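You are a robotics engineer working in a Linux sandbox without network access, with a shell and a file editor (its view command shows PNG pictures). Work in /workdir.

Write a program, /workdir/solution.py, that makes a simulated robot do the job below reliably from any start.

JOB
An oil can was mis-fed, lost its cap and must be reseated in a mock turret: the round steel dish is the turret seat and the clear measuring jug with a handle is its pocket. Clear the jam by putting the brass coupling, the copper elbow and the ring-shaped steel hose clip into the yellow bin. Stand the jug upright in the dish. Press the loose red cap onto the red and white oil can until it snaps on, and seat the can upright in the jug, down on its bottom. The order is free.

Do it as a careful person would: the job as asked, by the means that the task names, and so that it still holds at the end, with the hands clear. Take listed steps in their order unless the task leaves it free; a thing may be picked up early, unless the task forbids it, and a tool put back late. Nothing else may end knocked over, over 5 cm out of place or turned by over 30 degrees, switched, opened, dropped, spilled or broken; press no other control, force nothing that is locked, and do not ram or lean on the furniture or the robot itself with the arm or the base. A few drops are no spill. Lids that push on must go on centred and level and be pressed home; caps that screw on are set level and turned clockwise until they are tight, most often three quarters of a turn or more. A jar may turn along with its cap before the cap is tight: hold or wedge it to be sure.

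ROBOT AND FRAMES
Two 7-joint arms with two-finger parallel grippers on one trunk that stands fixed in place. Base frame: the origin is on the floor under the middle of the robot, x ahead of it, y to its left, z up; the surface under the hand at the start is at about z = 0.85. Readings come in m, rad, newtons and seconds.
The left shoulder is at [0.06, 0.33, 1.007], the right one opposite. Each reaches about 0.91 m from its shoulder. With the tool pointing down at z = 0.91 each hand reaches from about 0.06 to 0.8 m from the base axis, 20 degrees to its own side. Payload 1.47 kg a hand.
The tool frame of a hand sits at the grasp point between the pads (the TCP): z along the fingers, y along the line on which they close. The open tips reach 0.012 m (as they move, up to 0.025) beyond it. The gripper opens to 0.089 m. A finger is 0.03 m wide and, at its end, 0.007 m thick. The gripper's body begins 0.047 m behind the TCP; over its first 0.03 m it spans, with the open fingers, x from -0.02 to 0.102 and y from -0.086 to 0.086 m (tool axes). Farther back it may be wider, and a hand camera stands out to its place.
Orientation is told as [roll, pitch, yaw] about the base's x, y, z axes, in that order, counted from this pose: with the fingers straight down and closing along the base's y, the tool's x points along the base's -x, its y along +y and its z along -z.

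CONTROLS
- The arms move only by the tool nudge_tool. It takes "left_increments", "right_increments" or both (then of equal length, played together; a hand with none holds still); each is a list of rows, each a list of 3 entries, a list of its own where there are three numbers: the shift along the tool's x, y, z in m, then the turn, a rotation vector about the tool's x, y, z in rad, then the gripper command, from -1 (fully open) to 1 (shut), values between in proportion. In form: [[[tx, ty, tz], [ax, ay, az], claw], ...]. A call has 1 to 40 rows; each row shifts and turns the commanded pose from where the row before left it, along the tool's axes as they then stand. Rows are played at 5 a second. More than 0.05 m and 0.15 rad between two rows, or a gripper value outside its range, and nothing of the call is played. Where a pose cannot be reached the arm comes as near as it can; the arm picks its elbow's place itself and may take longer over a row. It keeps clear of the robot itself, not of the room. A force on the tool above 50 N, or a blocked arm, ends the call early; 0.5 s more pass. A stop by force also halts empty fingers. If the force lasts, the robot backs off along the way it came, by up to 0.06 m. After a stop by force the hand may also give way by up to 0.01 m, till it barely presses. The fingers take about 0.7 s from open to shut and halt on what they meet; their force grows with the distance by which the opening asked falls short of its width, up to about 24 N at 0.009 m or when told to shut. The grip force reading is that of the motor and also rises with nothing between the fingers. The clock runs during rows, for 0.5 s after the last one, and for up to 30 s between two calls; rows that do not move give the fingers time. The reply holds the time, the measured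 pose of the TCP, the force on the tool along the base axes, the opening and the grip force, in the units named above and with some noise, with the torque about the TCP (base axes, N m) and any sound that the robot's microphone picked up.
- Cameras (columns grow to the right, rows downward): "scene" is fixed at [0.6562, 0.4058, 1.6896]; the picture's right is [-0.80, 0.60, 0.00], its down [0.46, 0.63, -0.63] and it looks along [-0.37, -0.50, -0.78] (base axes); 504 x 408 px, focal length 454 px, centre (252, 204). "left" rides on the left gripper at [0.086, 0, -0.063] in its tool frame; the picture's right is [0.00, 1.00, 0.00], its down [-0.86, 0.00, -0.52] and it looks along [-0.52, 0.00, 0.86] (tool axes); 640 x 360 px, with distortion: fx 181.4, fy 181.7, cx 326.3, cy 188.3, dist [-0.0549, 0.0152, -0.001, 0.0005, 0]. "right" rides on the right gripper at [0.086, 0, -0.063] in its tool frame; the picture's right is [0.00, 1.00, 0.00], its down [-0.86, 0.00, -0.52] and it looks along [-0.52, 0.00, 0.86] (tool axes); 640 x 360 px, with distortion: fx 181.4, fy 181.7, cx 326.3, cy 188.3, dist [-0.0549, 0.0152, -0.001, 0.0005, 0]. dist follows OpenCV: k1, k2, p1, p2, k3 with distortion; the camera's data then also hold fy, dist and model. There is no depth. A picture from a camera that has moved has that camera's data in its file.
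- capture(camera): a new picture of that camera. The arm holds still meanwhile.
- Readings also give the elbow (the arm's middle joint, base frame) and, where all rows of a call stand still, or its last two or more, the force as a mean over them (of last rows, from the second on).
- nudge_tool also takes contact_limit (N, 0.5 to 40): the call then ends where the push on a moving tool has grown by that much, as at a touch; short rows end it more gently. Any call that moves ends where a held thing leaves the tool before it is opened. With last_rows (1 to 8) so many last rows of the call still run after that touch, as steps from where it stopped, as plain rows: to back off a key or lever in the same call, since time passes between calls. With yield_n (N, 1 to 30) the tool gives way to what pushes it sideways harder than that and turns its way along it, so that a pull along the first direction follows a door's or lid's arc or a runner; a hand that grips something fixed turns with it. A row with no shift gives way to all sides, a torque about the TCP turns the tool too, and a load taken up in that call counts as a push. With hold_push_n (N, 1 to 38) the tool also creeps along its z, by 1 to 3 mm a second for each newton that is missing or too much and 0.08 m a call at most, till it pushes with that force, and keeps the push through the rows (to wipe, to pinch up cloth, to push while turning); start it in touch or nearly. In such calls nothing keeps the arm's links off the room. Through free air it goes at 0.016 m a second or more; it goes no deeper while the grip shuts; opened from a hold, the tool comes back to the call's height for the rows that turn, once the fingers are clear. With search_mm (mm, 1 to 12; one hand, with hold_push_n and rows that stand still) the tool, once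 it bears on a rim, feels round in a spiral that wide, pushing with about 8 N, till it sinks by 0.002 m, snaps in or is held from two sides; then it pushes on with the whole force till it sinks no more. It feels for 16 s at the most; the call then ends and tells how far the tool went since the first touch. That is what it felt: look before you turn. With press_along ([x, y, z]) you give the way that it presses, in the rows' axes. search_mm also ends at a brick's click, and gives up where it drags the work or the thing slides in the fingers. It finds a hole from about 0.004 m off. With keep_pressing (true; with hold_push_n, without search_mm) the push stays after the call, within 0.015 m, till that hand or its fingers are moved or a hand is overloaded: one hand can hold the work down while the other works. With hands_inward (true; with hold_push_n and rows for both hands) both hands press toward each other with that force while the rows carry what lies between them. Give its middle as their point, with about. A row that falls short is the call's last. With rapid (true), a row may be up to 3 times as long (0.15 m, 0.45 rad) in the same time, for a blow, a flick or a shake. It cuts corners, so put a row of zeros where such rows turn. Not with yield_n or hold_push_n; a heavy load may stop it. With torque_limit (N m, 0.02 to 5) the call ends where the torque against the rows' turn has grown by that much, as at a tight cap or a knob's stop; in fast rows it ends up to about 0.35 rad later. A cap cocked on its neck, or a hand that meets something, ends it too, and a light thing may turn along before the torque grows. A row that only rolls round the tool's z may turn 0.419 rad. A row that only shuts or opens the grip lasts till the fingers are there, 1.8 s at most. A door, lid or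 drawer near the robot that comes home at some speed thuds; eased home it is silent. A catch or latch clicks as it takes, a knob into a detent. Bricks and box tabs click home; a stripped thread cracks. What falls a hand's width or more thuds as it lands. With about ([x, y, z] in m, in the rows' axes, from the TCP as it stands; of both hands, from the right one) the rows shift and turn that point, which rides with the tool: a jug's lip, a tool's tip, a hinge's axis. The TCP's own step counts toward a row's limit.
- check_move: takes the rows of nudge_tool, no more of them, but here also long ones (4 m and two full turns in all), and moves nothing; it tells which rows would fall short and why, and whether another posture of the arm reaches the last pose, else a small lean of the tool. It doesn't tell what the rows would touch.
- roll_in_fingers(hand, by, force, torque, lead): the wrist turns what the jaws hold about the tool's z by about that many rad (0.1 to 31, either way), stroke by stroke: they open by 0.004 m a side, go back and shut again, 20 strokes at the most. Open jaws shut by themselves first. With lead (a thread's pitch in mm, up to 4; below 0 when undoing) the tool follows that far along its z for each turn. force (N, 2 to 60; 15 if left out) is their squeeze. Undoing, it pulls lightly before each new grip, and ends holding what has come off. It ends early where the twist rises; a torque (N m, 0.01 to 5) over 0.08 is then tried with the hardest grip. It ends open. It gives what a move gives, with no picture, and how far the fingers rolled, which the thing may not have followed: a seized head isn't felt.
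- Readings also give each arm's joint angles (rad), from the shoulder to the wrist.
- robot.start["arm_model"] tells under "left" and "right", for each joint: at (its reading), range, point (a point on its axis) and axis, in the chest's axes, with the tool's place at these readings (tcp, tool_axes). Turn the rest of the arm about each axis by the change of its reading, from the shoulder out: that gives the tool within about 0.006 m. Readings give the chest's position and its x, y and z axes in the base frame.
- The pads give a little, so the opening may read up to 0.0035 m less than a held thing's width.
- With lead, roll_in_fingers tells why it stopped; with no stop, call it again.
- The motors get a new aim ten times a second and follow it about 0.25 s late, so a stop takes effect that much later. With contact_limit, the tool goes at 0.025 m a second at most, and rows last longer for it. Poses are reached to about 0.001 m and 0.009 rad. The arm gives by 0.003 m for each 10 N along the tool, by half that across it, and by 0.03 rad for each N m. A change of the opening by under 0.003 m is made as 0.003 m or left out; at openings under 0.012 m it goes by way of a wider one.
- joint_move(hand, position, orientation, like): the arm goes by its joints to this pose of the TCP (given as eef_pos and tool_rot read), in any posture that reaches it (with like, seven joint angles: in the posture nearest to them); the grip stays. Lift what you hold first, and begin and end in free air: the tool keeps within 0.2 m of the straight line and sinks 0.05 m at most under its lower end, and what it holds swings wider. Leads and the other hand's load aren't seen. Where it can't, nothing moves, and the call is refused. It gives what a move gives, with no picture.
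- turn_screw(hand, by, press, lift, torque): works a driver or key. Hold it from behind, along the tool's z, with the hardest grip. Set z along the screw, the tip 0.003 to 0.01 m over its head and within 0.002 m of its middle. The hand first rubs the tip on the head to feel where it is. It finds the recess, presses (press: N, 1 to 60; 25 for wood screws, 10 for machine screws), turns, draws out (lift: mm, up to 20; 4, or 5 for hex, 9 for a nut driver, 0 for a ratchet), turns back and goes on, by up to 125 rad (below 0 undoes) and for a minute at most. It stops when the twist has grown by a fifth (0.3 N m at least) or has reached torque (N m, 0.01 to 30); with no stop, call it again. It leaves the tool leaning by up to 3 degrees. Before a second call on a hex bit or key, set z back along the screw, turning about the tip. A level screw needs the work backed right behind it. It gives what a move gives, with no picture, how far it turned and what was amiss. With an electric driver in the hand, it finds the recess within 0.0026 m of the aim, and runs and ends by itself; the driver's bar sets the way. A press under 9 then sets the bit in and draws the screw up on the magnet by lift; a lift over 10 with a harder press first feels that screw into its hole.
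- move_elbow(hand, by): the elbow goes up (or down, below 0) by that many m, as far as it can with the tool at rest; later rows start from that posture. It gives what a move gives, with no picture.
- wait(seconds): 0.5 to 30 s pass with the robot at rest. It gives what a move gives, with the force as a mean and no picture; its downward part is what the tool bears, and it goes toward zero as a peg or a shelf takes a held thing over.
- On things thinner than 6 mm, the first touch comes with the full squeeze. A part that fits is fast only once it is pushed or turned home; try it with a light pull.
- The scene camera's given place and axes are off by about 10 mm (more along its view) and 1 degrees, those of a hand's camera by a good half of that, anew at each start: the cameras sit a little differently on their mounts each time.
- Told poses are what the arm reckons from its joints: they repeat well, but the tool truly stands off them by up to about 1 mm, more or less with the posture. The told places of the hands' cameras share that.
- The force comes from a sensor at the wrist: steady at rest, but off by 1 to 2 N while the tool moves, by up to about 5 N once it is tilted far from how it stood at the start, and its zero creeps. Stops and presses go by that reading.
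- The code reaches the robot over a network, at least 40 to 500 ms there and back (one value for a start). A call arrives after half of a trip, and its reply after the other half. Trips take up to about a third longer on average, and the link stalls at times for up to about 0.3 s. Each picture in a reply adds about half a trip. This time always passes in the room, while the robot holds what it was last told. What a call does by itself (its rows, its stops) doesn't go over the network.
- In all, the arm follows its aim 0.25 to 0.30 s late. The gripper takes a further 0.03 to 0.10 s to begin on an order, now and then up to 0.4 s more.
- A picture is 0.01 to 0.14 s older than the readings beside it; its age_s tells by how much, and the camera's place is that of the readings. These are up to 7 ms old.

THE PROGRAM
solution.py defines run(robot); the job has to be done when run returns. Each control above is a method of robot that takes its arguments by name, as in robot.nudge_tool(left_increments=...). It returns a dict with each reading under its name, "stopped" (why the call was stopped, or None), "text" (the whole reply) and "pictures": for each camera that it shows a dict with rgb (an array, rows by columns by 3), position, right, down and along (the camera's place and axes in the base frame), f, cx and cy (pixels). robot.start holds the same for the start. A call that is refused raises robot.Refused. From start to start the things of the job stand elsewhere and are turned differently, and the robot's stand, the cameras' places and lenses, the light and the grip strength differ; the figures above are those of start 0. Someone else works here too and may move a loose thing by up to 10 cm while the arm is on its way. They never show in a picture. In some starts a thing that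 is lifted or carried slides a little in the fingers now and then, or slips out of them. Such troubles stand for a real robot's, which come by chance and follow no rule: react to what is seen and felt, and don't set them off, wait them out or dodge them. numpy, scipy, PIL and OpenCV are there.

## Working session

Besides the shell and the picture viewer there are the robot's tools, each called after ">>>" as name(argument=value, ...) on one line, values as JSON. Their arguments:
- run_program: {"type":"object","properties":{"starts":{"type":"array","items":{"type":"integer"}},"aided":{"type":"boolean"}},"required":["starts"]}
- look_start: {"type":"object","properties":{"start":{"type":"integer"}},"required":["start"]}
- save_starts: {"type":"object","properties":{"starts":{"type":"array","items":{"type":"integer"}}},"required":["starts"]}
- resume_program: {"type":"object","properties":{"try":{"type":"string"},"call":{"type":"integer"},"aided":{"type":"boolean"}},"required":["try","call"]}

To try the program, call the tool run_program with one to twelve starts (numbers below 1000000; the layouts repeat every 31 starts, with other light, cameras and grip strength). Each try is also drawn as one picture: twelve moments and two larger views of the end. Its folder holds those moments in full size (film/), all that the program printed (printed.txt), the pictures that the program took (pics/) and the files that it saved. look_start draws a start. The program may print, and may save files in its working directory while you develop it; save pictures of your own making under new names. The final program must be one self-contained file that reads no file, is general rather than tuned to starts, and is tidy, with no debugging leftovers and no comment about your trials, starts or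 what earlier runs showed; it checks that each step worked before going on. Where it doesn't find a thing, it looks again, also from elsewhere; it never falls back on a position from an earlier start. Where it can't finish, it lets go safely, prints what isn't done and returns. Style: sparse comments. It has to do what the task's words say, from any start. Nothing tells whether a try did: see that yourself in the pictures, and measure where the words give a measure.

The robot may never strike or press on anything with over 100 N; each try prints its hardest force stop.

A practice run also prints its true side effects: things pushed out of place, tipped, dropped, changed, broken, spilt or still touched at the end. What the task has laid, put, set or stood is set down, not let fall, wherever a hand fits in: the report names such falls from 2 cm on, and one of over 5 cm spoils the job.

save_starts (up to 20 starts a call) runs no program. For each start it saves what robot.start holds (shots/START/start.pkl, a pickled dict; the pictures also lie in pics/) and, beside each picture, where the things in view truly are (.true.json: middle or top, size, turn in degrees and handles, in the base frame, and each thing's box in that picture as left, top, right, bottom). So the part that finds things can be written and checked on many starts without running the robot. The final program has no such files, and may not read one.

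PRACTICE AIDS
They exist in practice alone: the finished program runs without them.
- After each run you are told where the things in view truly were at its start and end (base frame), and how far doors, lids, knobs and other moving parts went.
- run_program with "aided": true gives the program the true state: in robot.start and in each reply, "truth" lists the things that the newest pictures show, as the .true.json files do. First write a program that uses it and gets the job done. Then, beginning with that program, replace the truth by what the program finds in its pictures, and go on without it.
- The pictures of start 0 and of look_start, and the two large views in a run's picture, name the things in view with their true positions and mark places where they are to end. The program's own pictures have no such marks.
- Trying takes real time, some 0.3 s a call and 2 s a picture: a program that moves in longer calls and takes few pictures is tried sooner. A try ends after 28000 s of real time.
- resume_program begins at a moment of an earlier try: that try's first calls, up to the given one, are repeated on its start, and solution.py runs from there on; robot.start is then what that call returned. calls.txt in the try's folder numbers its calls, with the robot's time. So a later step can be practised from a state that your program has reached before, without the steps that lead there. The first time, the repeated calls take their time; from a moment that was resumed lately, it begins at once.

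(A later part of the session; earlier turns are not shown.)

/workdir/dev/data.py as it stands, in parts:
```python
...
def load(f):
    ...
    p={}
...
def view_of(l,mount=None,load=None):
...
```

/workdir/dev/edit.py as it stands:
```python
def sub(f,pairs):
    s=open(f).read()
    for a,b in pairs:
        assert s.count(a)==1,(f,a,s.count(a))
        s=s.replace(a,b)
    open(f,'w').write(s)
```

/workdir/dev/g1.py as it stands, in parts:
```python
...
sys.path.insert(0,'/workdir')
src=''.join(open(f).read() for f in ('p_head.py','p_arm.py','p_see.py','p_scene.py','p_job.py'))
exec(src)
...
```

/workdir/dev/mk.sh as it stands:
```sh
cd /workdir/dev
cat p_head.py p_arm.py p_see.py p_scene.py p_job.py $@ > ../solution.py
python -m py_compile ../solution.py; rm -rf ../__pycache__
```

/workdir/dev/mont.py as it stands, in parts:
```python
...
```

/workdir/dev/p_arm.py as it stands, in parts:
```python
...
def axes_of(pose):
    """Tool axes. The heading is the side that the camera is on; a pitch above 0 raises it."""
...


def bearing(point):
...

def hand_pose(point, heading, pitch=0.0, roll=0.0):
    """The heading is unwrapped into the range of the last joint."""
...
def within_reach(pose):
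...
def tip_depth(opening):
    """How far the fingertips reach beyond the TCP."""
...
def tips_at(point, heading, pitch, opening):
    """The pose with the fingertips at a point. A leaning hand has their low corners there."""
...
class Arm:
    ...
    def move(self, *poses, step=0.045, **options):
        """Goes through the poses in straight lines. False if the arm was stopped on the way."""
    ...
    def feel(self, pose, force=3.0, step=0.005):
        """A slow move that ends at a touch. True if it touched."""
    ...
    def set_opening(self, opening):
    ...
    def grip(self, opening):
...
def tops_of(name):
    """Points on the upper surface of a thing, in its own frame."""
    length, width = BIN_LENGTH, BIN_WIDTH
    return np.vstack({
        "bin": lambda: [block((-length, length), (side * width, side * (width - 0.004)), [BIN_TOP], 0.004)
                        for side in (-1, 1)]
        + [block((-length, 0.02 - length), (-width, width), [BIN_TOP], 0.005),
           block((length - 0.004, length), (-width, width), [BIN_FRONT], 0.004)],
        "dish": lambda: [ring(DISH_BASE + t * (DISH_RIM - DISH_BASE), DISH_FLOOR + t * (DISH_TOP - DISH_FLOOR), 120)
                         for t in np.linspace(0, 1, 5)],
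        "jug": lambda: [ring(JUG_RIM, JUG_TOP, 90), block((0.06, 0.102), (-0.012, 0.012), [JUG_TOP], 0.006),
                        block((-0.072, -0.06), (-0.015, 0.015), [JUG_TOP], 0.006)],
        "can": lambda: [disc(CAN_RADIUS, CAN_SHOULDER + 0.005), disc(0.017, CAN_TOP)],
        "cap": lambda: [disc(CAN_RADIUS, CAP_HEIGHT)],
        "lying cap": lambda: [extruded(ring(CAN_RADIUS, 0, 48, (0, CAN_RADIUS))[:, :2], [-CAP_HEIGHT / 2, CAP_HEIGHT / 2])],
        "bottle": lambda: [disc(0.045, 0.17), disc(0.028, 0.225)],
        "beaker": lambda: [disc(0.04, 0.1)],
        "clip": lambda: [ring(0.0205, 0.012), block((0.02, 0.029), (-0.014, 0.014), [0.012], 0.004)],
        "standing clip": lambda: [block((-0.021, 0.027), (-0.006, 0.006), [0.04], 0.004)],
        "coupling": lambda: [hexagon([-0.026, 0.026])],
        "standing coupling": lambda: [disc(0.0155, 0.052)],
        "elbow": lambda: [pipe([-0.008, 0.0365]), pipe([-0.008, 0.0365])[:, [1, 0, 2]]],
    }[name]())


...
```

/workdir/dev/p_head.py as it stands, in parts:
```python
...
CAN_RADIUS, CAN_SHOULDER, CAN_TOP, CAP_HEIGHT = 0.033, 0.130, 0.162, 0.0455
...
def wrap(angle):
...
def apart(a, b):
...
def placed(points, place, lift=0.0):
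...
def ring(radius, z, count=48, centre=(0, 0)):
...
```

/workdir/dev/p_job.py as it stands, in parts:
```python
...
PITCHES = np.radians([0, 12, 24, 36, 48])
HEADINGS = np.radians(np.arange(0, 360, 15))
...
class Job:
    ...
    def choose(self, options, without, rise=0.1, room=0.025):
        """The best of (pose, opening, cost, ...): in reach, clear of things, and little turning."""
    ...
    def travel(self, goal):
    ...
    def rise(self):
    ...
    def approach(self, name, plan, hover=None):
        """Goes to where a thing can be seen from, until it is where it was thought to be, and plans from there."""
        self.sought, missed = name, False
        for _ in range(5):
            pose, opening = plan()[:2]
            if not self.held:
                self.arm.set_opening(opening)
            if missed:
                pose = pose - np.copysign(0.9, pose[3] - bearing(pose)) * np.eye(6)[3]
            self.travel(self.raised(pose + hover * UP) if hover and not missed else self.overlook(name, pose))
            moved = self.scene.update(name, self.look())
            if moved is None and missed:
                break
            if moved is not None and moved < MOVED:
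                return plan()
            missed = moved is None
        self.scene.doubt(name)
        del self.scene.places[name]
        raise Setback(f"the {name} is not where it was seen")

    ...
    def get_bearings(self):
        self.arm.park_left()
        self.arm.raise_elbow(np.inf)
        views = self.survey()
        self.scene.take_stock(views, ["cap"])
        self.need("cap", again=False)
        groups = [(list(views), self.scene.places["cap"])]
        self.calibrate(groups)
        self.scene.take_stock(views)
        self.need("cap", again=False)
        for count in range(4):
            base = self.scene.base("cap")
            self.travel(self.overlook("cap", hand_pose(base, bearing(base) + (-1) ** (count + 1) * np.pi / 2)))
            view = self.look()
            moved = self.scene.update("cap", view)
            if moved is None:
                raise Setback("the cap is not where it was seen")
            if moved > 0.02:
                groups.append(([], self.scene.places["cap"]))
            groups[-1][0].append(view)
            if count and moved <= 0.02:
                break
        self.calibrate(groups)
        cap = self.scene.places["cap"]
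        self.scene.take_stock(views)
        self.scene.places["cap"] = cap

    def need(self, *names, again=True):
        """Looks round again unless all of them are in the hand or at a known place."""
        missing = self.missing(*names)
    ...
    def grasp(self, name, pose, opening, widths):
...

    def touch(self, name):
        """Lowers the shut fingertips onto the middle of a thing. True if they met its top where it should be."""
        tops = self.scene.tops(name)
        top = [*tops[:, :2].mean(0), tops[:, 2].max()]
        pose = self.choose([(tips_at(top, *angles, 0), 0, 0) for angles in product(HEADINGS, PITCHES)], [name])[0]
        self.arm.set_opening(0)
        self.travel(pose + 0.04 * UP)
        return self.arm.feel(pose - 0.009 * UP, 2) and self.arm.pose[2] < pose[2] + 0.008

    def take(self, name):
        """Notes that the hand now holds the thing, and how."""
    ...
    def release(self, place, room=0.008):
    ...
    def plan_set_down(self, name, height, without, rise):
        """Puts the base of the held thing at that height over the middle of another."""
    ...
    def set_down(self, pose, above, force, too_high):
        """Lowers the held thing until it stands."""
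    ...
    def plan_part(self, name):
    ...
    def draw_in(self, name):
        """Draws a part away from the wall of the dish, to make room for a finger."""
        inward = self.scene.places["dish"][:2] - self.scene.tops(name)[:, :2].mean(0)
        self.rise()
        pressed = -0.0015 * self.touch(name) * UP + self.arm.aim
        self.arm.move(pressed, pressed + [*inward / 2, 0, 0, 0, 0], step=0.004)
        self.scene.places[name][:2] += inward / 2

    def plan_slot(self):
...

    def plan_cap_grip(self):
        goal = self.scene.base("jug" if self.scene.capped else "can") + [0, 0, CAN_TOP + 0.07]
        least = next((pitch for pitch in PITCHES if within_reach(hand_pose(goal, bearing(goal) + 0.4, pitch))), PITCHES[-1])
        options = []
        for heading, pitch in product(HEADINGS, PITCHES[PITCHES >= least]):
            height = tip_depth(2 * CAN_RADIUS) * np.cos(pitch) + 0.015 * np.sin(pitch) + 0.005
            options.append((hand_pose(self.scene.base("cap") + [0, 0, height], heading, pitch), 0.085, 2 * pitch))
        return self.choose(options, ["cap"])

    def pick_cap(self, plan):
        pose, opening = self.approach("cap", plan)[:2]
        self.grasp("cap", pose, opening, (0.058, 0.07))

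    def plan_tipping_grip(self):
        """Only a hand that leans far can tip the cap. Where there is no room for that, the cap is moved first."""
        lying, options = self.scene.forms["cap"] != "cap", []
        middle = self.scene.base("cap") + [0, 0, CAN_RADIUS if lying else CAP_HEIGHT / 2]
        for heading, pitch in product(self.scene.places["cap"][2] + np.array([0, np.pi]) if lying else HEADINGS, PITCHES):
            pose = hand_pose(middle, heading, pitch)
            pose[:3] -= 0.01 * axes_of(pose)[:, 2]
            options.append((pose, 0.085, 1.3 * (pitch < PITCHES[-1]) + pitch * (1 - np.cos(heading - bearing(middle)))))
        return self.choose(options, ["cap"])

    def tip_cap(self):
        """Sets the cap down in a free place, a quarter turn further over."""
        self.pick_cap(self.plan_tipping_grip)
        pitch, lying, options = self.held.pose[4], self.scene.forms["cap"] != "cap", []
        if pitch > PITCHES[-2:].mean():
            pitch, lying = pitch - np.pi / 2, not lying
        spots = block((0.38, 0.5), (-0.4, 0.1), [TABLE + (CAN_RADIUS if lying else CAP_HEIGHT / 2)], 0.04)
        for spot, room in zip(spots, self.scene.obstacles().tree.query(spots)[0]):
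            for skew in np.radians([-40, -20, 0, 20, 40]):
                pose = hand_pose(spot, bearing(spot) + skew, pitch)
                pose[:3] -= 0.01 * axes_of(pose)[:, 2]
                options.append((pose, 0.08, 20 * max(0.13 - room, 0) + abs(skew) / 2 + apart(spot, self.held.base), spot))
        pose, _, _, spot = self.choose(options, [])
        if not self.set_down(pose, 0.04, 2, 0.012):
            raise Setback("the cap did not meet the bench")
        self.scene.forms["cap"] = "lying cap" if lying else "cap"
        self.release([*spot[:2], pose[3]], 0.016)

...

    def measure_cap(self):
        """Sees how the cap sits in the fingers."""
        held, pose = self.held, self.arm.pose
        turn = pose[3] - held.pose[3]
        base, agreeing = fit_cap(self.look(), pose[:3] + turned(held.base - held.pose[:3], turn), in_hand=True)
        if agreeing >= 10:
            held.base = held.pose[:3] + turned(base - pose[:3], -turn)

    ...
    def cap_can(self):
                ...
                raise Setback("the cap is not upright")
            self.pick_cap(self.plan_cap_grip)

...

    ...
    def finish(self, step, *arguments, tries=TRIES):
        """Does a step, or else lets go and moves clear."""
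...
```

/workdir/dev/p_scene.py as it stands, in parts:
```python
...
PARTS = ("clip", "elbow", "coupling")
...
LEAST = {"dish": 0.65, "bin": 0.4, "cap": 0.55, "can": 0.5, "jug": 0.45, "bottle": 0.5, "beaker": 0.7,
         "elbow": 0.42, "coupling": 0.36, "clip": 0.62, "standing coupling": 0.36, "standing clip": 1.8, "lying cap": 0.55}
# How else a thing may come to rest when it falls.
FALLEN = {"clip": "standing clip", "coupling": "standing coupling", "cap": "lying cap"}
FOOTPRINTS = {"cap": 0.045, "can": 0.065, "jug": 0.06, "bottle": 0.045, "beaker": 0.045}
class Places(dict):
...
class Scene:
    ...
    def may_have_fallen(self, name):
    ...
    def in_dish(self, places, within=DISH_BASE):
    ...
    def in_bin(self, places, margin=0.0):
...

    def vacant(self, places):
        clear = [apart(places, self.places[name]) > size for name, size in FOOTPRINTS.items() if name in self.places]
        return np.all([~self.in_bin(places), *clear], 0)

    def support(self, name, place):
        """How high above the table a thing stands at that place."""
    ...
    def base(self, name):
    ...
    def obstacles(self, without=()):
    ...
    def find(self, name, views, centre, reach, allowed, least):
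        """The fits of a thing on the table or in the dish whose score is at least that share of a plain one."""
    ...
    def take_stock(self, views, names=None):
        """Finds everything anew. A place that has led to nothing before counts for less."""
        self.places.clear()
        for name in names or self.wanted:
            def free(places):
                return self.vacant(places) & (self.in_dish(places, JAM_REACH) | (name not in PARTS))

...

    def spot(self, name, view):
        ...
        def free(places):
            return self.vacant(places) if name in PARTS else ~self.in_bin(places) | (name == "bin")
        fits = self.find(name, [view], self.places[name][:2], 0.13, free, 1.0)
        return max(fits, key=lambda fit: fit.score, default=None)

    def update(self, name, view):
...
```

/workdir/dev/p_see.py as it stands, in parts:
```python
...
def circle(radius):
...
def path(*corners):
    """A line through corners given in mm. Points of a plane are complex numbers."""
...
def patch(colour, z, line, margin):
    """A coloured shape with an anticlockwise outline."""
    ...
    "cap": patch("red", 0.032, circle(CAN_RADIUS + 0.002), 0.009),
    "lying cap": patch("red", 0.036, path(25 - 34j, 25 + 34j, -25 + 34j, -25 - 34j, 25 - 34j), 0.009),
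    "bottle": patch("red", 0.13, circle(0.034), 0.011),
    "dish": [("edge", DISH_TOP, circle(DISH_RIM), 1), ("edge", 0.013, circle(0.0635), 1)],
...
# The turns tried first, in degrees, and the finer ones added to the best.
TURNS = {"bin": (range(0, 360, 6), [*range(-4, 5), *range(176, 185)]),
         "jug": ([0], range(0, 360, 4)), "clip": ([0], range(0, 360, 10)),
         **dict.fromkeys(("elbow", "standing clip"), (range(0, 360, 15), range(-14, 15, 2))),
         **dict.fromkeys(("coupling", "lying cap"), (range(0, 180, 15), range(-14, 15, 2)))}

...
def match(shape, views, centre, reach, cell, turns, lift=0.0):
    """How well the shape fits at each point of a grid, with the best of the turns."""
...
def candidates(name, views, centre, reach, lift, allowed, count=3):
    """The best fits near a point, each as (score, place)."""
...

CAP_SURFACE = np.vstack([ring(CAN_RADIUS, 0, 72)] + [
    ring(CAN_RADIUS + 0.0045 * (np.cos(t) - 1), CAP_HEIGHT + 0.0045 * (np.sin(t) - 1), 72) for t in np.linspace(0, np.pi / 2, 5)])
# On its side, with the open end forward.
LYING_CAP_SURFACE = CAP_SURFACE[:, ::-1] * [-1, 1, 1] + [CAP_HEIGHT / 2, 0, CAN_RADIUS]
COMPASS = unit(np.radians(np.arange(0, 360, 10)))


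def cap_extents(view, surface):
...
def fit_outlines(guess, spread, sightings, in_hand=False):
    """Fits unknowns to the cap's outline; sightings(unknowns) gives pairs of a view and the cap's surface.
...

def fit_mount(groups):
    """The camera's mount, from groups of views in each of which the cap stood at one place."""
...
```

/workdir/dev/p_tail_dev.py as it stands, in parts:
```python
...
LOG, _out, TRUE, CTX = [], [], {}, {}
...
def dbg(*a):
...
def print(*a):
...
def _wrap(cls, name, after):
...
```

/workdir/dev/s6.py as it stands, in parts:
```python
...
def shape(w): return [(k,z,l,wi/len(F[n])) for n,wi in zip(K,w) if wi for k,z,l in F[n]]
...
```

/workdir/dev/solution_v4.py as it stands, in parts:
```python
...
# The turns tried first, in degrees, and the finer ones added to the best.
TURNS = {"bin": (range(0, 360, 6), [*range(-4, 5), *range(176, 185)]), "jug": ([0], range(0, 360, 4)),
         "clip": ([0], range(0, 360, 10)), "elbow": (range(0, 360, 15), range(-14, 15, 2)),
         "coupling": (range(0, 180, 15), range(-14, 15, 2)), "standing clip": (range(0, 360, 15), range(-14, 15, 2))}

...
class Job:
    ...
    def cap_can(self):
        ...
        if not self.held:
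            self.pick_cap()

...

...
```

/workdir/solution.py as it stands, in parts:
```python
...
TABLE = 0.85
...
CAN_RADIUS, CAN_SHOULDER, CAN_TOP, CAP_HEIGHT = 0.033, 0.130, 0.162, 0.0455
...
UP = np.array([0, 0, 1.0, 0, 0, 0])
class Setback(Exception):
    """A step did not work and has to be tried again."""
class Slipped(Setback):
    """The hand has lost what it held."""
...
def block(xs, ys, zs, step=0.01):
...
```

```bash
cd /workdir/dev; python - <<'E'
from edit import sub
sub('p_see.py',[
('''    "lying cap": patch("red", 0.036, path(25 - 34j, 25 + 34j, -25 + 34j, -25 - 34j, 25 - 34j), 0.009),
''','''    "upturned cap": [("red", 0.04, circle(0.03), 1), ("red", 0.04, circle(0.044), -1)],
'''),
('''TURNS = {"bin": (range(0, 360, 6), [*range(-4, 5), *range(176, 185)]),
         "jug": ([0], range(0, 360, 4)), "clip": ([0], range(0, 360, 10)),
         **dict.fromkeys(("elbow", "standing clip"), (range(0, 360, 15), range(-14, 15, 2))),
         **dict.fromkeys(("coupling", "lying cap"), (range(0, 180, 15), range(-14, 15, 2)))}''',
'''TURNS = {"bin": (range(0, 360, 6), [*range(-4, 5), *range(176, 185)]), "jug": ([0], range(0, 360, 4)),
         "clip": ([0], range(0, 360, 10)), "elbow": (range(0, 360, 15), range(-14, 15, 2)),
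         "coupling": (range(0, 180, 15), range(-14, 15, 2)), "standing clip": (range(0, 360, 15), range(-14, 15, 2))}'''),
('''CAP_SURFACE = np.vstack([ring(CAN_RADIUS, 0, 72)] + [
    ring(CAN_RADIUS + 0.0045 * (np.cos(t) - 1), CAP_HEIGHT + 0.0045 * (np.sin(t) - 1), 72) for t in np.linspace(0, np.pi / 2, 5)])
# On its side, with the open end forward.
LYING_CAP_SURFACE = CAP_SURFACE[:, ::-1] * [-1, 1, 1] + [CAP_HEIGHT / 2, 0, CAN_RADIUS]
''','''CAP_SURFACE = np.vstack([ring(CAN_RADIUS, 0, 72)] + [
    ring(CAN_RADIUS + 0.0045 * (np.cos(t) - 1), CAP_HEIGHT + 0.0045 * (np.sin(t) - 1), 72) for t in np.linspace(0, np.pi / 2, 5)])
UPTURNED_SURFACE = np.vstack([CAP_SURFACE, ring(CAN_RADIUS + 0.0006, 0, 72)]) * [1, 1, -1] + [0, 0, CAP_HEIGHT]
# A lying cap has its open end forward.
CAP_FORMS = {"cap": CAP_SURFACE, "upturned cap": UPTURNED_SURFACE,
             "lying cap": UPTURNED_SURFACE[:, ::-1] + [-CAP_HEIGHT / 2, 0, CAN_RADIUS]}
'''),
('''def fit_mount(groups):''','''def fit_fallen_cap(view, place, lift):
    """Tells by its outline which way up the cap is."""
    fits = []
    for form, surface in CAP_FORMS.items():
        for turn in np.radians(range(0, 360, 45) if form == "lying cap" else [0]):
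            found, agreeing = fit_outlines([*place[:2], turn], np.array([0.01, 0.01, 1]),
                                           lambda values: [(view, placed(surface, values, lift))])
            fits.append(SimpleNamespace(score=agreeing / 22, place=found, form=form))
    return max(fits, key=lambda fit: fit.score)


def fit_mount(groups):'''),
])
E
cat > lie5.py <<'E'
from data import *
from multiprocessing import Pool
LL={s:load(f'027_start{s}') for s in (1031,1035,1,2)}
def work(a):
    s,i=a; l=LL[s][i]
    t=[t for t in l['truth'] if t['name']=='lid'][0]; c=np.array(t['centre'])
    v=view_of(l); d=np.linalg.norm(v.position-c)
    if d>0.3: return None
    al=lambda p:np.ones(p.shape[:2],bool)
    r={f:candidates(f,[v],c[:2]+.02,0.13,0,al,2) for f in ('cap','upturned cap')}
    near={f:max([(sc/0.55,pl) for sc,pl in r[f] if apart(pl,c)<0.03],key=lambda x:x[0],default=(0,c)) for f in r}
    far=max([sc/0.55 for f in r for sc,pl in r[f] if apart(pl,c)>0.04],default=0)
    b=max(near.values(),key=lambda x:x[0])
    t0=time.time(); f=fit_fallen_cap(v,b[1],0)
    return '%s %d d%.2f tilt %3d | %.2f %.2f e%4.1f far %.2f | %-12s %d err %.1f %s'%(s,i,d,t['tilt'],near['cap'][0],near['upturned cap'][0],1000*apart(b[1],c),far,f.form,round(f.score*22),1000*apart(f.place,c),'%d'%np.degrees(wrap(f.place[2]-np.radians(t['yaw']))) if t['tilt']==90 else '')
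if __name__=='__main__':
    jobs=[(s,i) for s in LL for i in range(34,len(LL[s])) if any(t['name']=='lid' and t['centre'][2]<0.89 for t in LL[s][i]['truth'])]
    with Pool(2) as p: R=[r for r in p.map(work,jobs) if r]
    open('lie5.txt','w').write('\n'.join(R)+'\n')
E
time OMP_NUM_THREADS=1 python lie5.py; wc -l lie5.txt; python - <<'E'
import re,collections
C=collections.Counter()
for l in open('/workdir/dev/lie5.txt'):
    m=re.match(r'(\d+) (\d+) d(\S+) tilt +(\d+) \| (\S+) (\S+) e *(\S+) far (\S+) \| (.{12}) (\d+) err (\S+) *(\S*)',l)
    s,i,d,tilt,a,b,e,far,form,n,err,turn=m.groups()
    want={'0':'cap','180':'upturned cap','90':'lying cap'}.get(tilt)
    ok=form.strip()==want and float(err)<4 and (not turn or abs(abs(int(turn))-90)<6)
    seen=int(n)>22 and max(float(a),float(b))>0.8
    C[tilt,float(d)>0.135,ok,seen,turn[:1]=='-']+=1
    if float(d)>0.135 and not(ok and seen) or seen and not ok: print(l.strip())
for k in sorted(C): print(k,C[k])
E
```

```text
311 lie5.txt
1031 36 d0.14 tilt   0 | 1.32 1.39 e 1.8 far 0.00 | cap          21 err 3.0
1031 46 d0.18 tilt  90 | 1.70 1.29 e 3.6 far 0.00 | lying cap    22 err 0.4 90
1031 50 d0.16 tilt  90 | 1.71 1.45 e 3.5 far 0.00 | lying cap    20 err 0.3 93
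1031 52 d0.14 tilt  90 | 1.65 1.20 e 5.8 far 0.43 | lying cap    19 err 1.0 -91
1031 55 d0.15 tilt  90 | 1.70 1.33 e 3.4 far 0.00 | lying cap    21 err 2.8 -89
1031 69 d0.14 tilt  90 | 1.66 1.24 e 5.3 far 0.44 | lying cap    20 err 2.2 89
1031 72 d0.16 tilt  90 | 1.69 1.33 e 4.5 far 0.00 | lying cap    16 err 5.8 80
1031 75 d0.14 tilt  90 | 1.65 1.23 e 5.6 far 0.43 | lying cap    18 err 0.9 -91
1031 78 d0.15 tilt  90 | 1.68 1.30 e 4.0 far 0.00 | lying cap    15 err 7.6 89
1031 81 d0.14 tilt  90 | 1.66 1.23 e 5.4 far 0.42 | lying cap    18 err 1.7 90
1031 83 d0.16 tilt  90 | 1.71 1.46 e 4.4 far 0.00 | lying cap    22 err 0.2 90
1031 84 d0.15 tilt  90 | 1.68 1.30 e 4.3 far 0.00 | lying cap    16 err 2.3 -90
1031 87 d0.14 tilt  90 | 1.66 1.20 e 4.8 far 0.42 | lying cap    20 err 0.7 90
1031 98 d0.15 tilt  90 | 1.64 1.21 e 5.0 far 0.00 | lying cap    21 err 1.6 90
1031 111 d0.16 tilt  90 | 1.71 1.46 e 3.7 far 0.00 | lying cap    22 err 0.2 93
1031 112 d0.15 tilt  90 | 1.69 1.31 e 3.9 far 0.00 | lying cap    15 err 2.4 -89
1031 118 d0.15 tilt  90 | 1.69 1.31 e 4.3 far 0.00 | lying cap    17 err 2.0 -90
1031 120 d0.14 tilt  90 | 1.64 1.21 e 4.6 far 0.00 | lying cap    22 err 1.8 89
1031 131 d0.14 tilt  90 | 1.65 1.22 e 5.0 far 0.00 | lying cap    22 err 1.3 89
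1031 136 d0.14 tilt  90 | 1.65 1.24 e 4.9 far 0.00 | lying cap    16 err 2.1 89
1031 141 d0.14 tilt  90 | 1.60 1.22 e 5.2 far 0.00 | lying cap    21 err 1.9 89
1031 143 d0.16 tilt  90 | 1.67 1.30 e 5.2 far 0.00 | lying cap    19 err 3.2 -93
1035 34 d0.22 tilt 180 | 0.89 0.75 e 8.8 far 0.00 | upturned cap 12 err 1.0
1035 35 d0.22 tilt 180 | 0.97 0.79 e 8.0 far 0.00 | lying cap    9 err 7.0
1035 75 d0.19 tilt  90 | 1.59 1.19 e 1.8 far 0.00 | lying cap    22 err 1.6 90
1035 79 d0.18 tilt  90 | 1.59 1.19 e 1.6 far 0.00 | lying cap    22 err 1.6 89
1035 81 d0.15 tilt  90 | 1.60 1.19 e 3.7 far 0.48 | lying cap    22 err 2.4 90
1035 83 d0.18 tilt  90 | 1.60 1.20 e 2.6 far 0.00 | lying cap    20 err 1.8 89
1035 85 d0.15 tilt  90 | 1.60 1.19 e 4.3 far 0.48 | lying cap    18 err 1.0 -88
1035 96 d0.15 tilt  90 | 1.59 1.16 e 4.4 far 0.48 | lying cap    19 err 1.1 -89
1035 105 d0.19 tilt  90 | 1.65 1.16 e 1.2 far 0.00 | lying cap    22 err 1.4 89
1035 106 d0.22 tilt  90 | 1.66 1.45 e 7.6 far 0.00 | lying cap    22 err 2.0 89
1035 107 d0.15 tilt  90 | 1.59 1.15 e 4.3 far 0.49 | lying cap    21 err 2.8 89
1035 109 d0.18 tilt  90 | 1.60 1.21 e 2.6 far 0.00 | lying cap    21 err 1.6 90
1035 111 d0.15 tilt  90 | 1.58 1.15 e 3.4 far 0.50 | lying cap    21 err 2.1 89
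1035 116 d0.15 tilt  90 | 1.58 1.14 e 3.9 far 0.50 | lying cap    21 err 2.5 90
1035 125 d0.18 tilt  90 | 1.66 1.19 e 0.8 far 0.00 | lying cap    22 err 0.7 -90
1035 127 d0.15 tilt  90 | 1.59 1.14 e 3.6 far 0.48 | lying cap    20 err 2.5 -90
1035 129 d0.18 tilt  90 | 1.60 1.22 e 1.5 far 0.00 | lying cap    19 err 1.8 91
1035 131 d0.15 tilt  90 | 1.59 1.17 e 3.8 far 0.48 | lying cap    19 err 2.4 -89
1035 133 d0.18 tilt  90 | 1.60 1.19 e 3.5 far 0.00 | lying cap    22 err 1.4 -90
1035 134 d0.23 tilt  90 | 1.67 1.47 e 8.0 far 0.00 | lying cap    20 err 0.7 90
1035 135 d0.15 tilt  90 | 1.57 1.15 e 3.7 far 0.48 | lying cap    21 err 2.6 -89
1 35 d0.27 tilt   0 | 1.44 1.41 e 2.9 far 0.00 | upturned cap 28 err 1.1
1 36 d0.24 tilt   0 | 1.34 1.32 e 7.4 far 0.00 | upturned cap 20 err 2.4
2 36 d0.14 tilt   0 | 0.96 1.44 e 0.5 far 0.36 | cap          21 err 2.3
2 38 d0.22 tilt 180 | 0.00 0.00 e 0.0 far 0.25 | cap          0 err 0.0
2 39 d0.22 tilt 180 | 0.84 0.64 e15.2 far 0.00 | upturned cap 10 err 2.6
2 51 d0.27 tilt 180 | 1.29 1.21 e 2.4 far 1.36 | upturned cap 18 err 3.4
2 53 d0.23 tilt 180 | 1.16 0.92 e 3.6 far 0.64 | lying cap    13 err 12.8
2 54 d0.28 tilt 180 | 0.73 0.80 e 4.4 far 0.49 | upturned cap 17 err 1.6
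2 65 d0.26 tilt 180 | 1.55 1.58 e 1.6 far 0.99 | upturned cap 21 err 1.2
2 77 d0.14 tilt  90 | 1.63 1.17 e 4.0 far 0.44 | lying cap    18 err 1.9 -91
2 79 d0.16 tilt  90 | 1.70 1.34 e 4.8 far 0.00 | lying cap    22 err 0.3 -90
2 80 d0.22 tilt  90 | 1.64 1.41 e 6.4 far 0.44 | lying cap    22 err 0.7 -90
2 81 d0.14 tilt  90 | 1.61 1.20 e 4.5 far 0.00 | lying cap    19 err 1.9 -90
2 83 d0.16 tilt  90 | 1.68 1.27 e 4.9 far 0.00 | lying cap    22 err 1.8 88
2 84 d0.16 tilt  90 | 1.66 1.26 e 4.1 far 0.00 | lying cap    22 err 1.6 90
2 96 d0.22 tilt  90 | 1.65 1.33 e 5.6 far 0.44 | lying cap    22 err 1.9 -87
2 97 d0.14 tilt  90 | 1.62 1.19 e 3.6 far 0.00 | lying cap    20 err 1.6 -89
2 107 d0.16 tilt  90 | 1.70 1.24 e 3.8 far 0.00 | lying cap    22 err 0.4 -89
2 114 d0.15 tilt  90 | 1.67 1.26 e 1.1 far 0.00 | lying cap    15 err 3.9 86
2 115 d0.16 tilt  90 | 1.68 1.25 e 2.4 far 0.00 | lying cap    21 err 1.1 -89
2 131 d0.21 tilt  90 | 1.65 1.30 e 6.3 far 0.43 | lying cap    20 err 0.9 -90
2 132 d0.22 tilt  90 | 1.65 1.33 e 6.4 far 0.45 | lying cap    22 err 2.0 91
2 133 d0.14 tilt  90 | 1.62 1.22 e 4.3 far 0.00 | lying cap    21 err 1.8 -89
2 135 d0.16 tilt  90 | 1.69 1.32 e 4.8 far 0.00 | lying cap    22 err 0.8 -90
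2 139 d0.18 tilt  90 | 1.69 1.26 e 3.9 far 0.00 | lying cap    22 err 1.6 90
2 143 d0.18 tilt  90 | 1.69 1.26 e 4.2 far 0.00 | lying cap    21 err 1.3 90
2 145 d0.14 tilt  90 | 1.62 1.17 e 4.5 far 0.00 | lying cap    21 err 2.9 -89
2 147 d0.16 tilt  90 | 1.70 1.33 e 5.0 far 0.00 | lying cap    21 err 0.9 -89
2 148 d0.22 tilt  90 | 1.64 1.37 e 6.4 far 0.44 | lying cap    22 err 1.0 -90
2 149 d0.14 tilt  90 | 1.61 1.15 e 2.7 far 0.33 | lying cap    21 err 2.1 -90
2 164 d0.17 tilt  90 | 1.67 1.20 e 1.5 far 0.00 | lying cap    22 err 0.4 -90
2 168 d0.17 tilt  90 | 1.67 1.23 e 0.5 far 0.41 | lying cap    20 err 2.3 88
2 169 d0.17 tilt  90 | 1.67 1.20 e 1.0 far 0.40 | lying cap    22 err 0.9 -90
2 201 d0.26 tilt 180 | 1.61 1.32 e 7.8 far 0.98 | upturned cap 22 err 1.6
2 223 d0.14 tilt 180 | 0.96 1.55 e 1.1 far 0.51 | upturned cap 21 err 2.5
('0', False, False, False, False) 4
('0', False, True, False, False) 1
('0', True, False, False, False) 1
('0', True, False, True, False) 1
('0', True, True, False, False) 2
('0', True, True, True, False) 11
('180', False, False, False, False) 5
('180', False, True, False, False) 4
('180', False, True, True, False) 5
('180', True, False, False, False) 3
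('180', True, True, False, False) 7
('180', True, True, True, False) 86
('90', False, False, False, False) 4
('90', False, False, False, True) 4
('90', False, True, False, False) 21
('90', False, True, False, True) 7
('90', False, True, True, False) 2
('90', False, True, True, True) 3
('90', True, False, False, False) 2
('90', True, True, False, False) 31
('90', True, True, False, True) 31
('90', True, True, True, False) 49
('90', True, True, True, True) 27
real	1m55.961s
user	3m22.689s
sys	0m4.016s
```

```bash
cd /workdir/dev; python - <<'E'
from edit import sub
sub('p_see.py',[
('''UPTURNED_SURFACE = np.vstack([CAP_SURFACE, ring(CAN_RADIUS + 0.0006, 0, 72)]) * [1, 1, -1] + [0, 0, CAP_HEIGHT]
# A lying cap has its open end forward.
CAP_FORMS = {"cap": CAP_SURFACE, "upturned cap": UPTURNED_SURFACE,
             "lying cap": UPTURNED_SURFACE[:, ::-1] + [-CAP_HEIGHT / 2, 0, CAN_RADIUS]}
''','''# A lying cap has its open end forward.
CAP_FORMS = {"cap": CAP_SURFACE, "lying cap": CAP_SURFACE[:, ::-1] * [-1, 1, 1] + [CAP_HEIGHT / 2, 0, CAN_RADIUS],
             "upturned cap": np.vstack([CAP_SURFACE, ring(CAN_RADIUS + 0.0005, 0, 72)]) * [1, 1, -1] + [0, 0, CAP_HEIGHT]}
'''),
('agreeing / 22','agreeing / 18')])
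E
sed -i 's/f.score\*22/f.score*18/' lie5.py; OMP_NUM_THREADS=1 python lie5.py; cat > lie6.py <<'E'
import re,collections
C=collections.Counter()
for l in open('/workdir/dev/lie5.txt'):
    m=re.match(r'(\d+) (\d+) d(\S+) tilt +(\d+) \| (\S+) (\S+) e *(\S+) far (\S+) \| (.{12}) (\d+) err (\S+) *(\S*)',l)
    s,i,d,tilt,a,b,e,far,form,n,err,turn=m.groups()
    want={'0':'cap','180':'upturned cap','90':'lying cap'}.get(tilt)
    ok=form.strip()==want and float(err)<4 and (not turn or abs(abs(int(turn))-90)<6)
    seen=int(n)>18 and max(float(a),float(b))>0.8
    C[tilt,float(d)>0.135,ok,seen,(s=='2',turn[:1]=='-') if turn else '']+=1
    if float(d)>0.135 and not(ok and seen) or seen and not ok: print(l.strip())
for k in sorted(C): print(k,C[k])
E
python lie6.py
```

```text
1035 34 d0.22 tilt 180 | 0.89 0.75 e 8.8 far 0.00 | upturned cap 12 err 0.9
1035 35 d0.22 tilt 180 | 0.97 0.79 e 8.0 far 0.00 | lying cap    11 err 7.1
1035 141 d0.12 tilt   0 | 0.99 1.07 e 1.9 far 0.00 | cap          20 err 4.0
1 35 d0.27 tilt   0 | 1.44 1.41 e 2.9 far 0.00 | upturned cap 28 err 1.0
1 36 d0.24 tilt   0 | 1.34 1.32 e 7.4 far 0.00 | upturned cap 20 err 2.3
2 38 d0.22 tilt 180 | 0.00 0.00 e 0.0 far 0.25 | cap          0 err 0.0
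2 39 d0.22 tilt 180 | 0.84 0.64 e15.2 far 0.00 | upturned cap 10 err 2.6
2 51 d0.27 tilt 180 | 1.29 1.21 e 2.4 far 1.36 | lying cap    17 err 5.6
2 53 d0.23 tilt 180 | 1.16 0.92 e 3.6 far 0.64 | lying cap    14 err 11.8
2 54 d0.28 tilt 180 | 0.73 0.80 e 4.4 far 0.49 | upturned cap 16 err 1.6
('0', False, False, False, '') 3
('0', False, False, True, '') 1
('0', False, True, False, '') 1
('0', True, False, True, '') 2
('0', True, True, True, '') 13
('180', False, False, False, '') 4
('180', False, True, False, '') 4
('180', False, True, True, '') 6
('180', True, False, False, '') 4
('180', True, True, False, '') 3
('180', True, True, True, '') 89
('90', False, False, False, (False, True)) 2
('90', False, False, False, (True, True)) 1
('90', False, True, False, (False, False)) 1
('90', False, True, False, (False, True)) 4
('90', False, True, False, (True, False)) 1
('90', False, True, False, (True, True)) 9
('90', False, True, True, (False, False)) 17
('90', False, True, True, (False, True)) 1
('90', False, True, True, (True, True)) 5
('90', True, True, True, (False, False)) 83
('90', True, True, True, (False, True)) 7
('90', True, True, True, (True, False)) 8
('90', True, True, True, (True, True)) 42
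```

```bash
cd /workdir/dev; python - <<'E'
from edit import sub
sub('p_see.py',[
('''# A lying cap has its open end forward.
CAP_FORMS = {"cap": CAP_SURFACE, "lying cap": CAP_SURFACE[:, ::-1] * [-1, 1, 1] + [CAP_HEIGHT / 2, 0, CAN_RADIUS],
             "upturned cap": np.vstack([CAP_SURFACE, ring(CAN_RADIUS + 0.0005, 0, 72)]) * [1, 1, -1] + [0, 0, CAP_HEIGHT]}
''','''# The surface of each form, and how many edge points have to agree with it. A lying cap has its open end forward.
CAP_FORMS = {
    "cap": (CAP_SURFACE, 18),
    "lying cap": (CAP_SURFACE[:, ::-1] * [-1, 1, 1] + [CAP_HEIGHT / 2, 0, CAN_RADIUS], 18),
    "upturned cap": (np.vstack([CAP_SURFACE, ring(CAN_RADIUS + 0.0005, 0, 72)]) * [1, 1, -1] + [0, 0, CAP_HEIGHT], 22),
}
'''),
('for form, surface in CAP_FORMS.items():','for form, (surface, least) in CAP_FORMS.items():'),
('agreeing / 18','agreeing / least')])
sub('p_arm.py',[
('''        "lying cap": lambda''','''        "upturned cap": lambda: [ring(CAN_RADIUS, CAP_HEIGHT)],
        "lying cap": lambda''')])
sub('p_scene.py',[
('"standing clip": 1.8, "lying cap": 0.55}','"standing clip": 1.8, "upturned cap": 0.55}'),
('"cap": "lying cap"}','"cap": "upturned cap"}'),
('''    def vacant(self, places):
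        clear = [apart(places, self.places[name]) > size for name, size in FOOTPRINTS.items() if name in self.places]
''','''    def vacant(self, places, name):
        """Whether there is room for a thing at these places."""
        clear = [apart(places, self.places[other]) > size for other, size in FOOTPRINTS.items()
                 if other in self.places and other != name]
'''),
('''        self.places.clear()
        for name in names or self.wanted:
            def free(places):
                return self.vacant(places) & (''','''        for name in self.wanted:
            self.places.pop(name, None)
        for name in names or self.wanted:
            def free(places):
                return self.vacant(places, name) & ('''),
('''            return self.vacant(places) if name in PARTS else ~self.in_bin(places) | (name == "bin")
        fits = self.find(name, [view], self.places[name][:2], 0.13, free, 1.0)
        return max(fits, key=lambda fit: fit.score, default=None)
''','''            return self.vacant(places, name) if name in PARTS or fallen else ~self.in_bin(places) | (name == "bin")
        fallen = self.may_have_fallen(name)
        fits = self.find(name, [view], self.places[name][:2], 0.13, free, 1.0)
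        if name == "cap" and fallen:
            fits = [fit_fallen_cap(view, fit.place, self.support(name, fit.place)) for fit in fits]
        return max((fit for fit in fits if fit.score > 1), key=lambda fit: fit.score, default=None)
'''),
])
s=open('p_job.py').read()
a=s.index('    def plan_cap_grip(self):'); b=s.index('    def measure_cap(self):')
s=s[:a]+'''    def plan_cap_grip(self):
        if self.scene.forms["cap"] != "cap":
            return self.plan_tipping_grip()
        goal = self.scene.base("jug" if self.scene.capped else "can") + [0, 0, CAN_TOP + 0.07]
        least = next((pitch for pitch in PITCHES if within_reach(hand_pose(goal, bearing(goal) + 0.4, pitch))), PITCHES[-1])
        options = []
        for heading, pitch in product(HEADINGS, PITCHES[PITCHES >= least]):
            height = tip_depth(2 * CAN_RADIUS) * np.cos(pitch) + 0.015 * np.sin(pitch) + 0.005
            options.append((hand_pose(self.scene.base("cap") + [0, 0, height], heading, pitch), 0.085, 2 * pitch))
        return self.choose(options, ["cap"])

    def pick_cap(self):
        pose, opening, _ = self.approach("cap", self.plan_cap_grip)
        self.grasp("cap", pose, opening, (0.058, 0.07))

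    def plan_tipping_grip(self):
        """A hand that leans far can tip the cap's front down. Where that does not suit, the cap is moved first."""
        lying, options = self.scene.forms["cap"] == "lying cap", []
        middle = self.scene.base("cap") + [0, 0, CAN_RADIUS if lying else CAP_HEIGHT / 2]
        for turn, pitch in product((0, np.pi) if lying else HEADINGS, PITCHES):
            pose = hand_pose(middle, self.scene.places["cap"][2] + turn, pitch)
            pose[:3] -= 0.01 * axes_of(pose)[:, 2]
            useless = pitch < PITCHES[-1] or (lying and turn > 0)
            options.append((pose, 0.085, 1.3 * useless + pitch * (1 - np.cos(pose[3] - bearing(middle)))))
        return self.choose(options, ["cap"])

    def tip_cap(self):
        """Sets the fallen cap down in a free place, a quarter turn further over if the grip allows."""
        form, pitch, options = self.scene.forms["cap"], self.held.pose[4], []
        backward = self.held.pose[3] - self.held.place[2] if form == "lying cap" else 0
        if pitch > PITCHES[-2:].mean():
            form, pitch = "cap" if form == "lying cap" else "lying cap", pitch - np.pi / 2
        spots = block((0.38, 0.5), (-0.4, 0.1), [TABLE + (CAN_RADIUS if form == "lying cap" else CAP_HEIGHT / 2)], 0.04)
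        for spot, room in zip(spots, self.scene.obstacles().tree.query(spots)[0]):
            for skew in np.radians([-40, -20, 0, 20, 40]):
                pose = hand_pose(spot, bearing(spot) + skew + backward, pitch)
                pose[:3] -= 0.01 * axes_of(pose)[:, 2]
                options.append((pose, 0.08, 20 * max(0.13 - room, 0) + abs(skew) / 2 + apart(spot, self.held.base), spot))
        pose, _, _, spot = self.choose(options, [])
        if not self.set_down(pose, 0.04, 2, 0.012):
            raise Setback("the cap did not meet the bench")
        self.scene.forms["cap"] = form
        self.release([*spot[:2], pose[3] - backward], 0.016)

    def take_cap_upright(self):
        for _ in range(6):
            if not self.held:
                self.pick_cap()
            if self.scene.forms["cap"] == "cap":
                return
            self.tip_cap()
        raise Setback("the cap does not come upright")

'''+s[b:]
open('p_job.py','w').write(s)
sub('p_job.py',[
('''        if not self.held:
            if self.scene.may_have_fallen("cap") and not self.finish(self.right_cap, tries=4):
                raise Setback("the cap is not upright")
            self.pick_cap(self.plan_cap_grip)
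''','''        self.take_cap_upright()
'''),
('self.pick_cap(self.plan_cap_grip)','self.pick_cap()'),
('''        self.scene.places["cap"] = cap
''','''        self.scene.places["cap"] = cap
        # What is only in the way keeps its place, so that the red bottle is never taken for the cap.
        self.scene.wanted = [name for name in self.scene.wanted if name not in ("bottle", "beaker")]
'''),
('''    def touch(self, name):
        """Lowers the shut fingertips onto the middle of a thing. True if they met its top where it should be."""
        tops = self.scene.tops(name)
        top = [*tops[:, :2].mean(0), tops[:, 2].max()]
        pose = self.choose([(tips_at(top, *angles, 0), 0, 0) for angles in product(HEADINGS, PITCHES)], [name])[0]
        self.arm.set_opening(0)
        self.travel(pose + 0.04 * UP)
        return self.arm.feel(pose - 0.009 * UP, 2) and self.arm.pose[2] < pose[2] + 0.008

''',''),
('''        """Draws a part away from the wall of the dish, to make room for a finger."""
        inward = self.scene.places["dish"][:2] - self.scene.tops(name)[:, :2].mean(0)
        self.rise()
        pressed = -0.0015 * self.touch(name) * UP + self.arm.aim
        self.arm.move(pressed, pressed + [*inward / 2, 0, 0, 0, 0], step=0.004)
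        self.scene.places[name][:2] += inward / 2
''','''        """Draws a part away from the wall of the dish with the shut fingertips, to make room for a finger."""
        tops = self.scene.tops(name)
        top = np.array([*tops[:, :2].mean(0), tops[:, 2].max()])
        inward = (self.scene.places["dish"][:2] - top[:2]) / 2
        pose = self.choose([(tips_at(top, *angles, 0), 0, 0) for angles in product(HEADINGS, PITCHES)], [name])[0]
        self.rise()
        self.arm.set_opening(0)
        self.travel(pose + 0.04 * UP)
        if self.arm.feel(pose - 0.009 * UP, 2) and self.arm.pose[2] < pose[2] + 0.008:
            pressed = self.arm.aim - 0.0015 * UP
            self.arm.move(pressed, pressed + [*inward, 0, 0, 0, 0], step=0.004, contact_limit=15)
            self.scene.places[name][:2] += inward
'''),
])
open('p_tail_cap.py','w').write('''

# Practice only: pushes a part against the dish wall, and lets the cap fall.
_clear = Job.clear
def clear(self, name):
    if name == 'clip' and not self.scene.in_dish(self.scene.places.get('clip', [9, 9])):
        self.scene.wanted.remove(name); return
    if name == 'coupling' and name not in CTX:
        CTX[name] = 1
        self.need(name, "bin")
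        self.approach(name, lambda: self.plan_part(name))
        dish = self.scene.places["dish"].copy()
        mid = self.scene.tops(name)[:, :2].mean(0)
        out = mid - dish[:2]
        out *= (0.043 - np.linalg.norm(out)) / np.linalg.norm(out)
        class Fake(Places):
            def __getitem__(s, k):
                import sys
                if k == 'dish' and sys._getframe(1).f_code.co_name == 'draw_in': return np.array([*(mid + 2 * out), 0])
                return Places.__getitem__(s, k)
        self.scene.places = Fake(self.scene.places)
        self.draw_in(name)
        self.scene.places = Places(self.scene.places)
        self.rise()
        dbg('PUSHED', name, out)
    return _clear(self, name)
Job.clear = clear
_cap_can = Job.cap_can
def cap_can(self):
    if 'dropped' not in CTX:
        CTX['dropped'] = 1
        self.need('cap', 'can')
        self.pick_cap()
        rng = np.random.default_rng(int(abs(self.arm.pose[0]) * 1e7))
        goal = self.plan_set_down("can", CAN_SHOULDER, ["can"], 0.07)[0]
        route = self.scene.obstacles().route(self.arm.aim, goal + 0.05 * UP, self.arm.points, self.ground)
        self.arm.move(*route[:1 + int(rng.uniform(0, 0.5) * len(route))])
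        pose = self.arm.aim.copy(); pose[4] = rng.choice([-0.4, 0.3, 0.6, 0.85])
        self.arm.move(pose)
        self.arm.grip(0.088)
        self.arm.grip(0.088)
        self.arm.move(self.arm.aim * [1, 1, 1, 1, 0, 1] + 0.05 * UP)
        raise Slipped('DROPPED')
    return _cap_can(self)
Job.cap_can = cap_can
_wrap(Job, 'draw_in', lambda s, r, n: dbg('DRAWN', n, s.arm.pose, s.arm.reply['right_force']))
_wrap(Job, 'tip_cap', lambda s, r: dbg('TIPPED', s.scene.forms['cap']))
_ffc = fit_fallen_cap
def fit_fallen_cap(*a):
    r = _ffc(*a); dbg('  fallen', r.form, '%.2f' % r.score, r.place, 'true', TRUE.get('cap')); return r
''')
E
sh mk.sh p_tail_dev.py p_tail_cap.py; grep -n "vacant" ../solution.py
```

```text
654:    def vacant(self, places, name):
705:                return self.vacant(places, name) & (self.in_dish(places, JAM_REACH) | (name not in PARTS))
720:            return self.vacant(places, name) if name in PARTS or fallen else ~self.in_bin(places) | (name == "bin")
```

```bash
cd /workdir; head -5 runs/025_start1035/calls.txt | cut -c1-250; for f in $(grep -l "left the tool" runs/0*/calls.txt); do echo == $f; grep -B4 "left the tool" $f | cut -c1-150; done | head -90
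```

```text
1 3.0 s nudge_tool
2 4.4 s move_elbow
3 7.4 s nudge_tool
4 7.5 s capture
5 10.0 s nudge_tool
```

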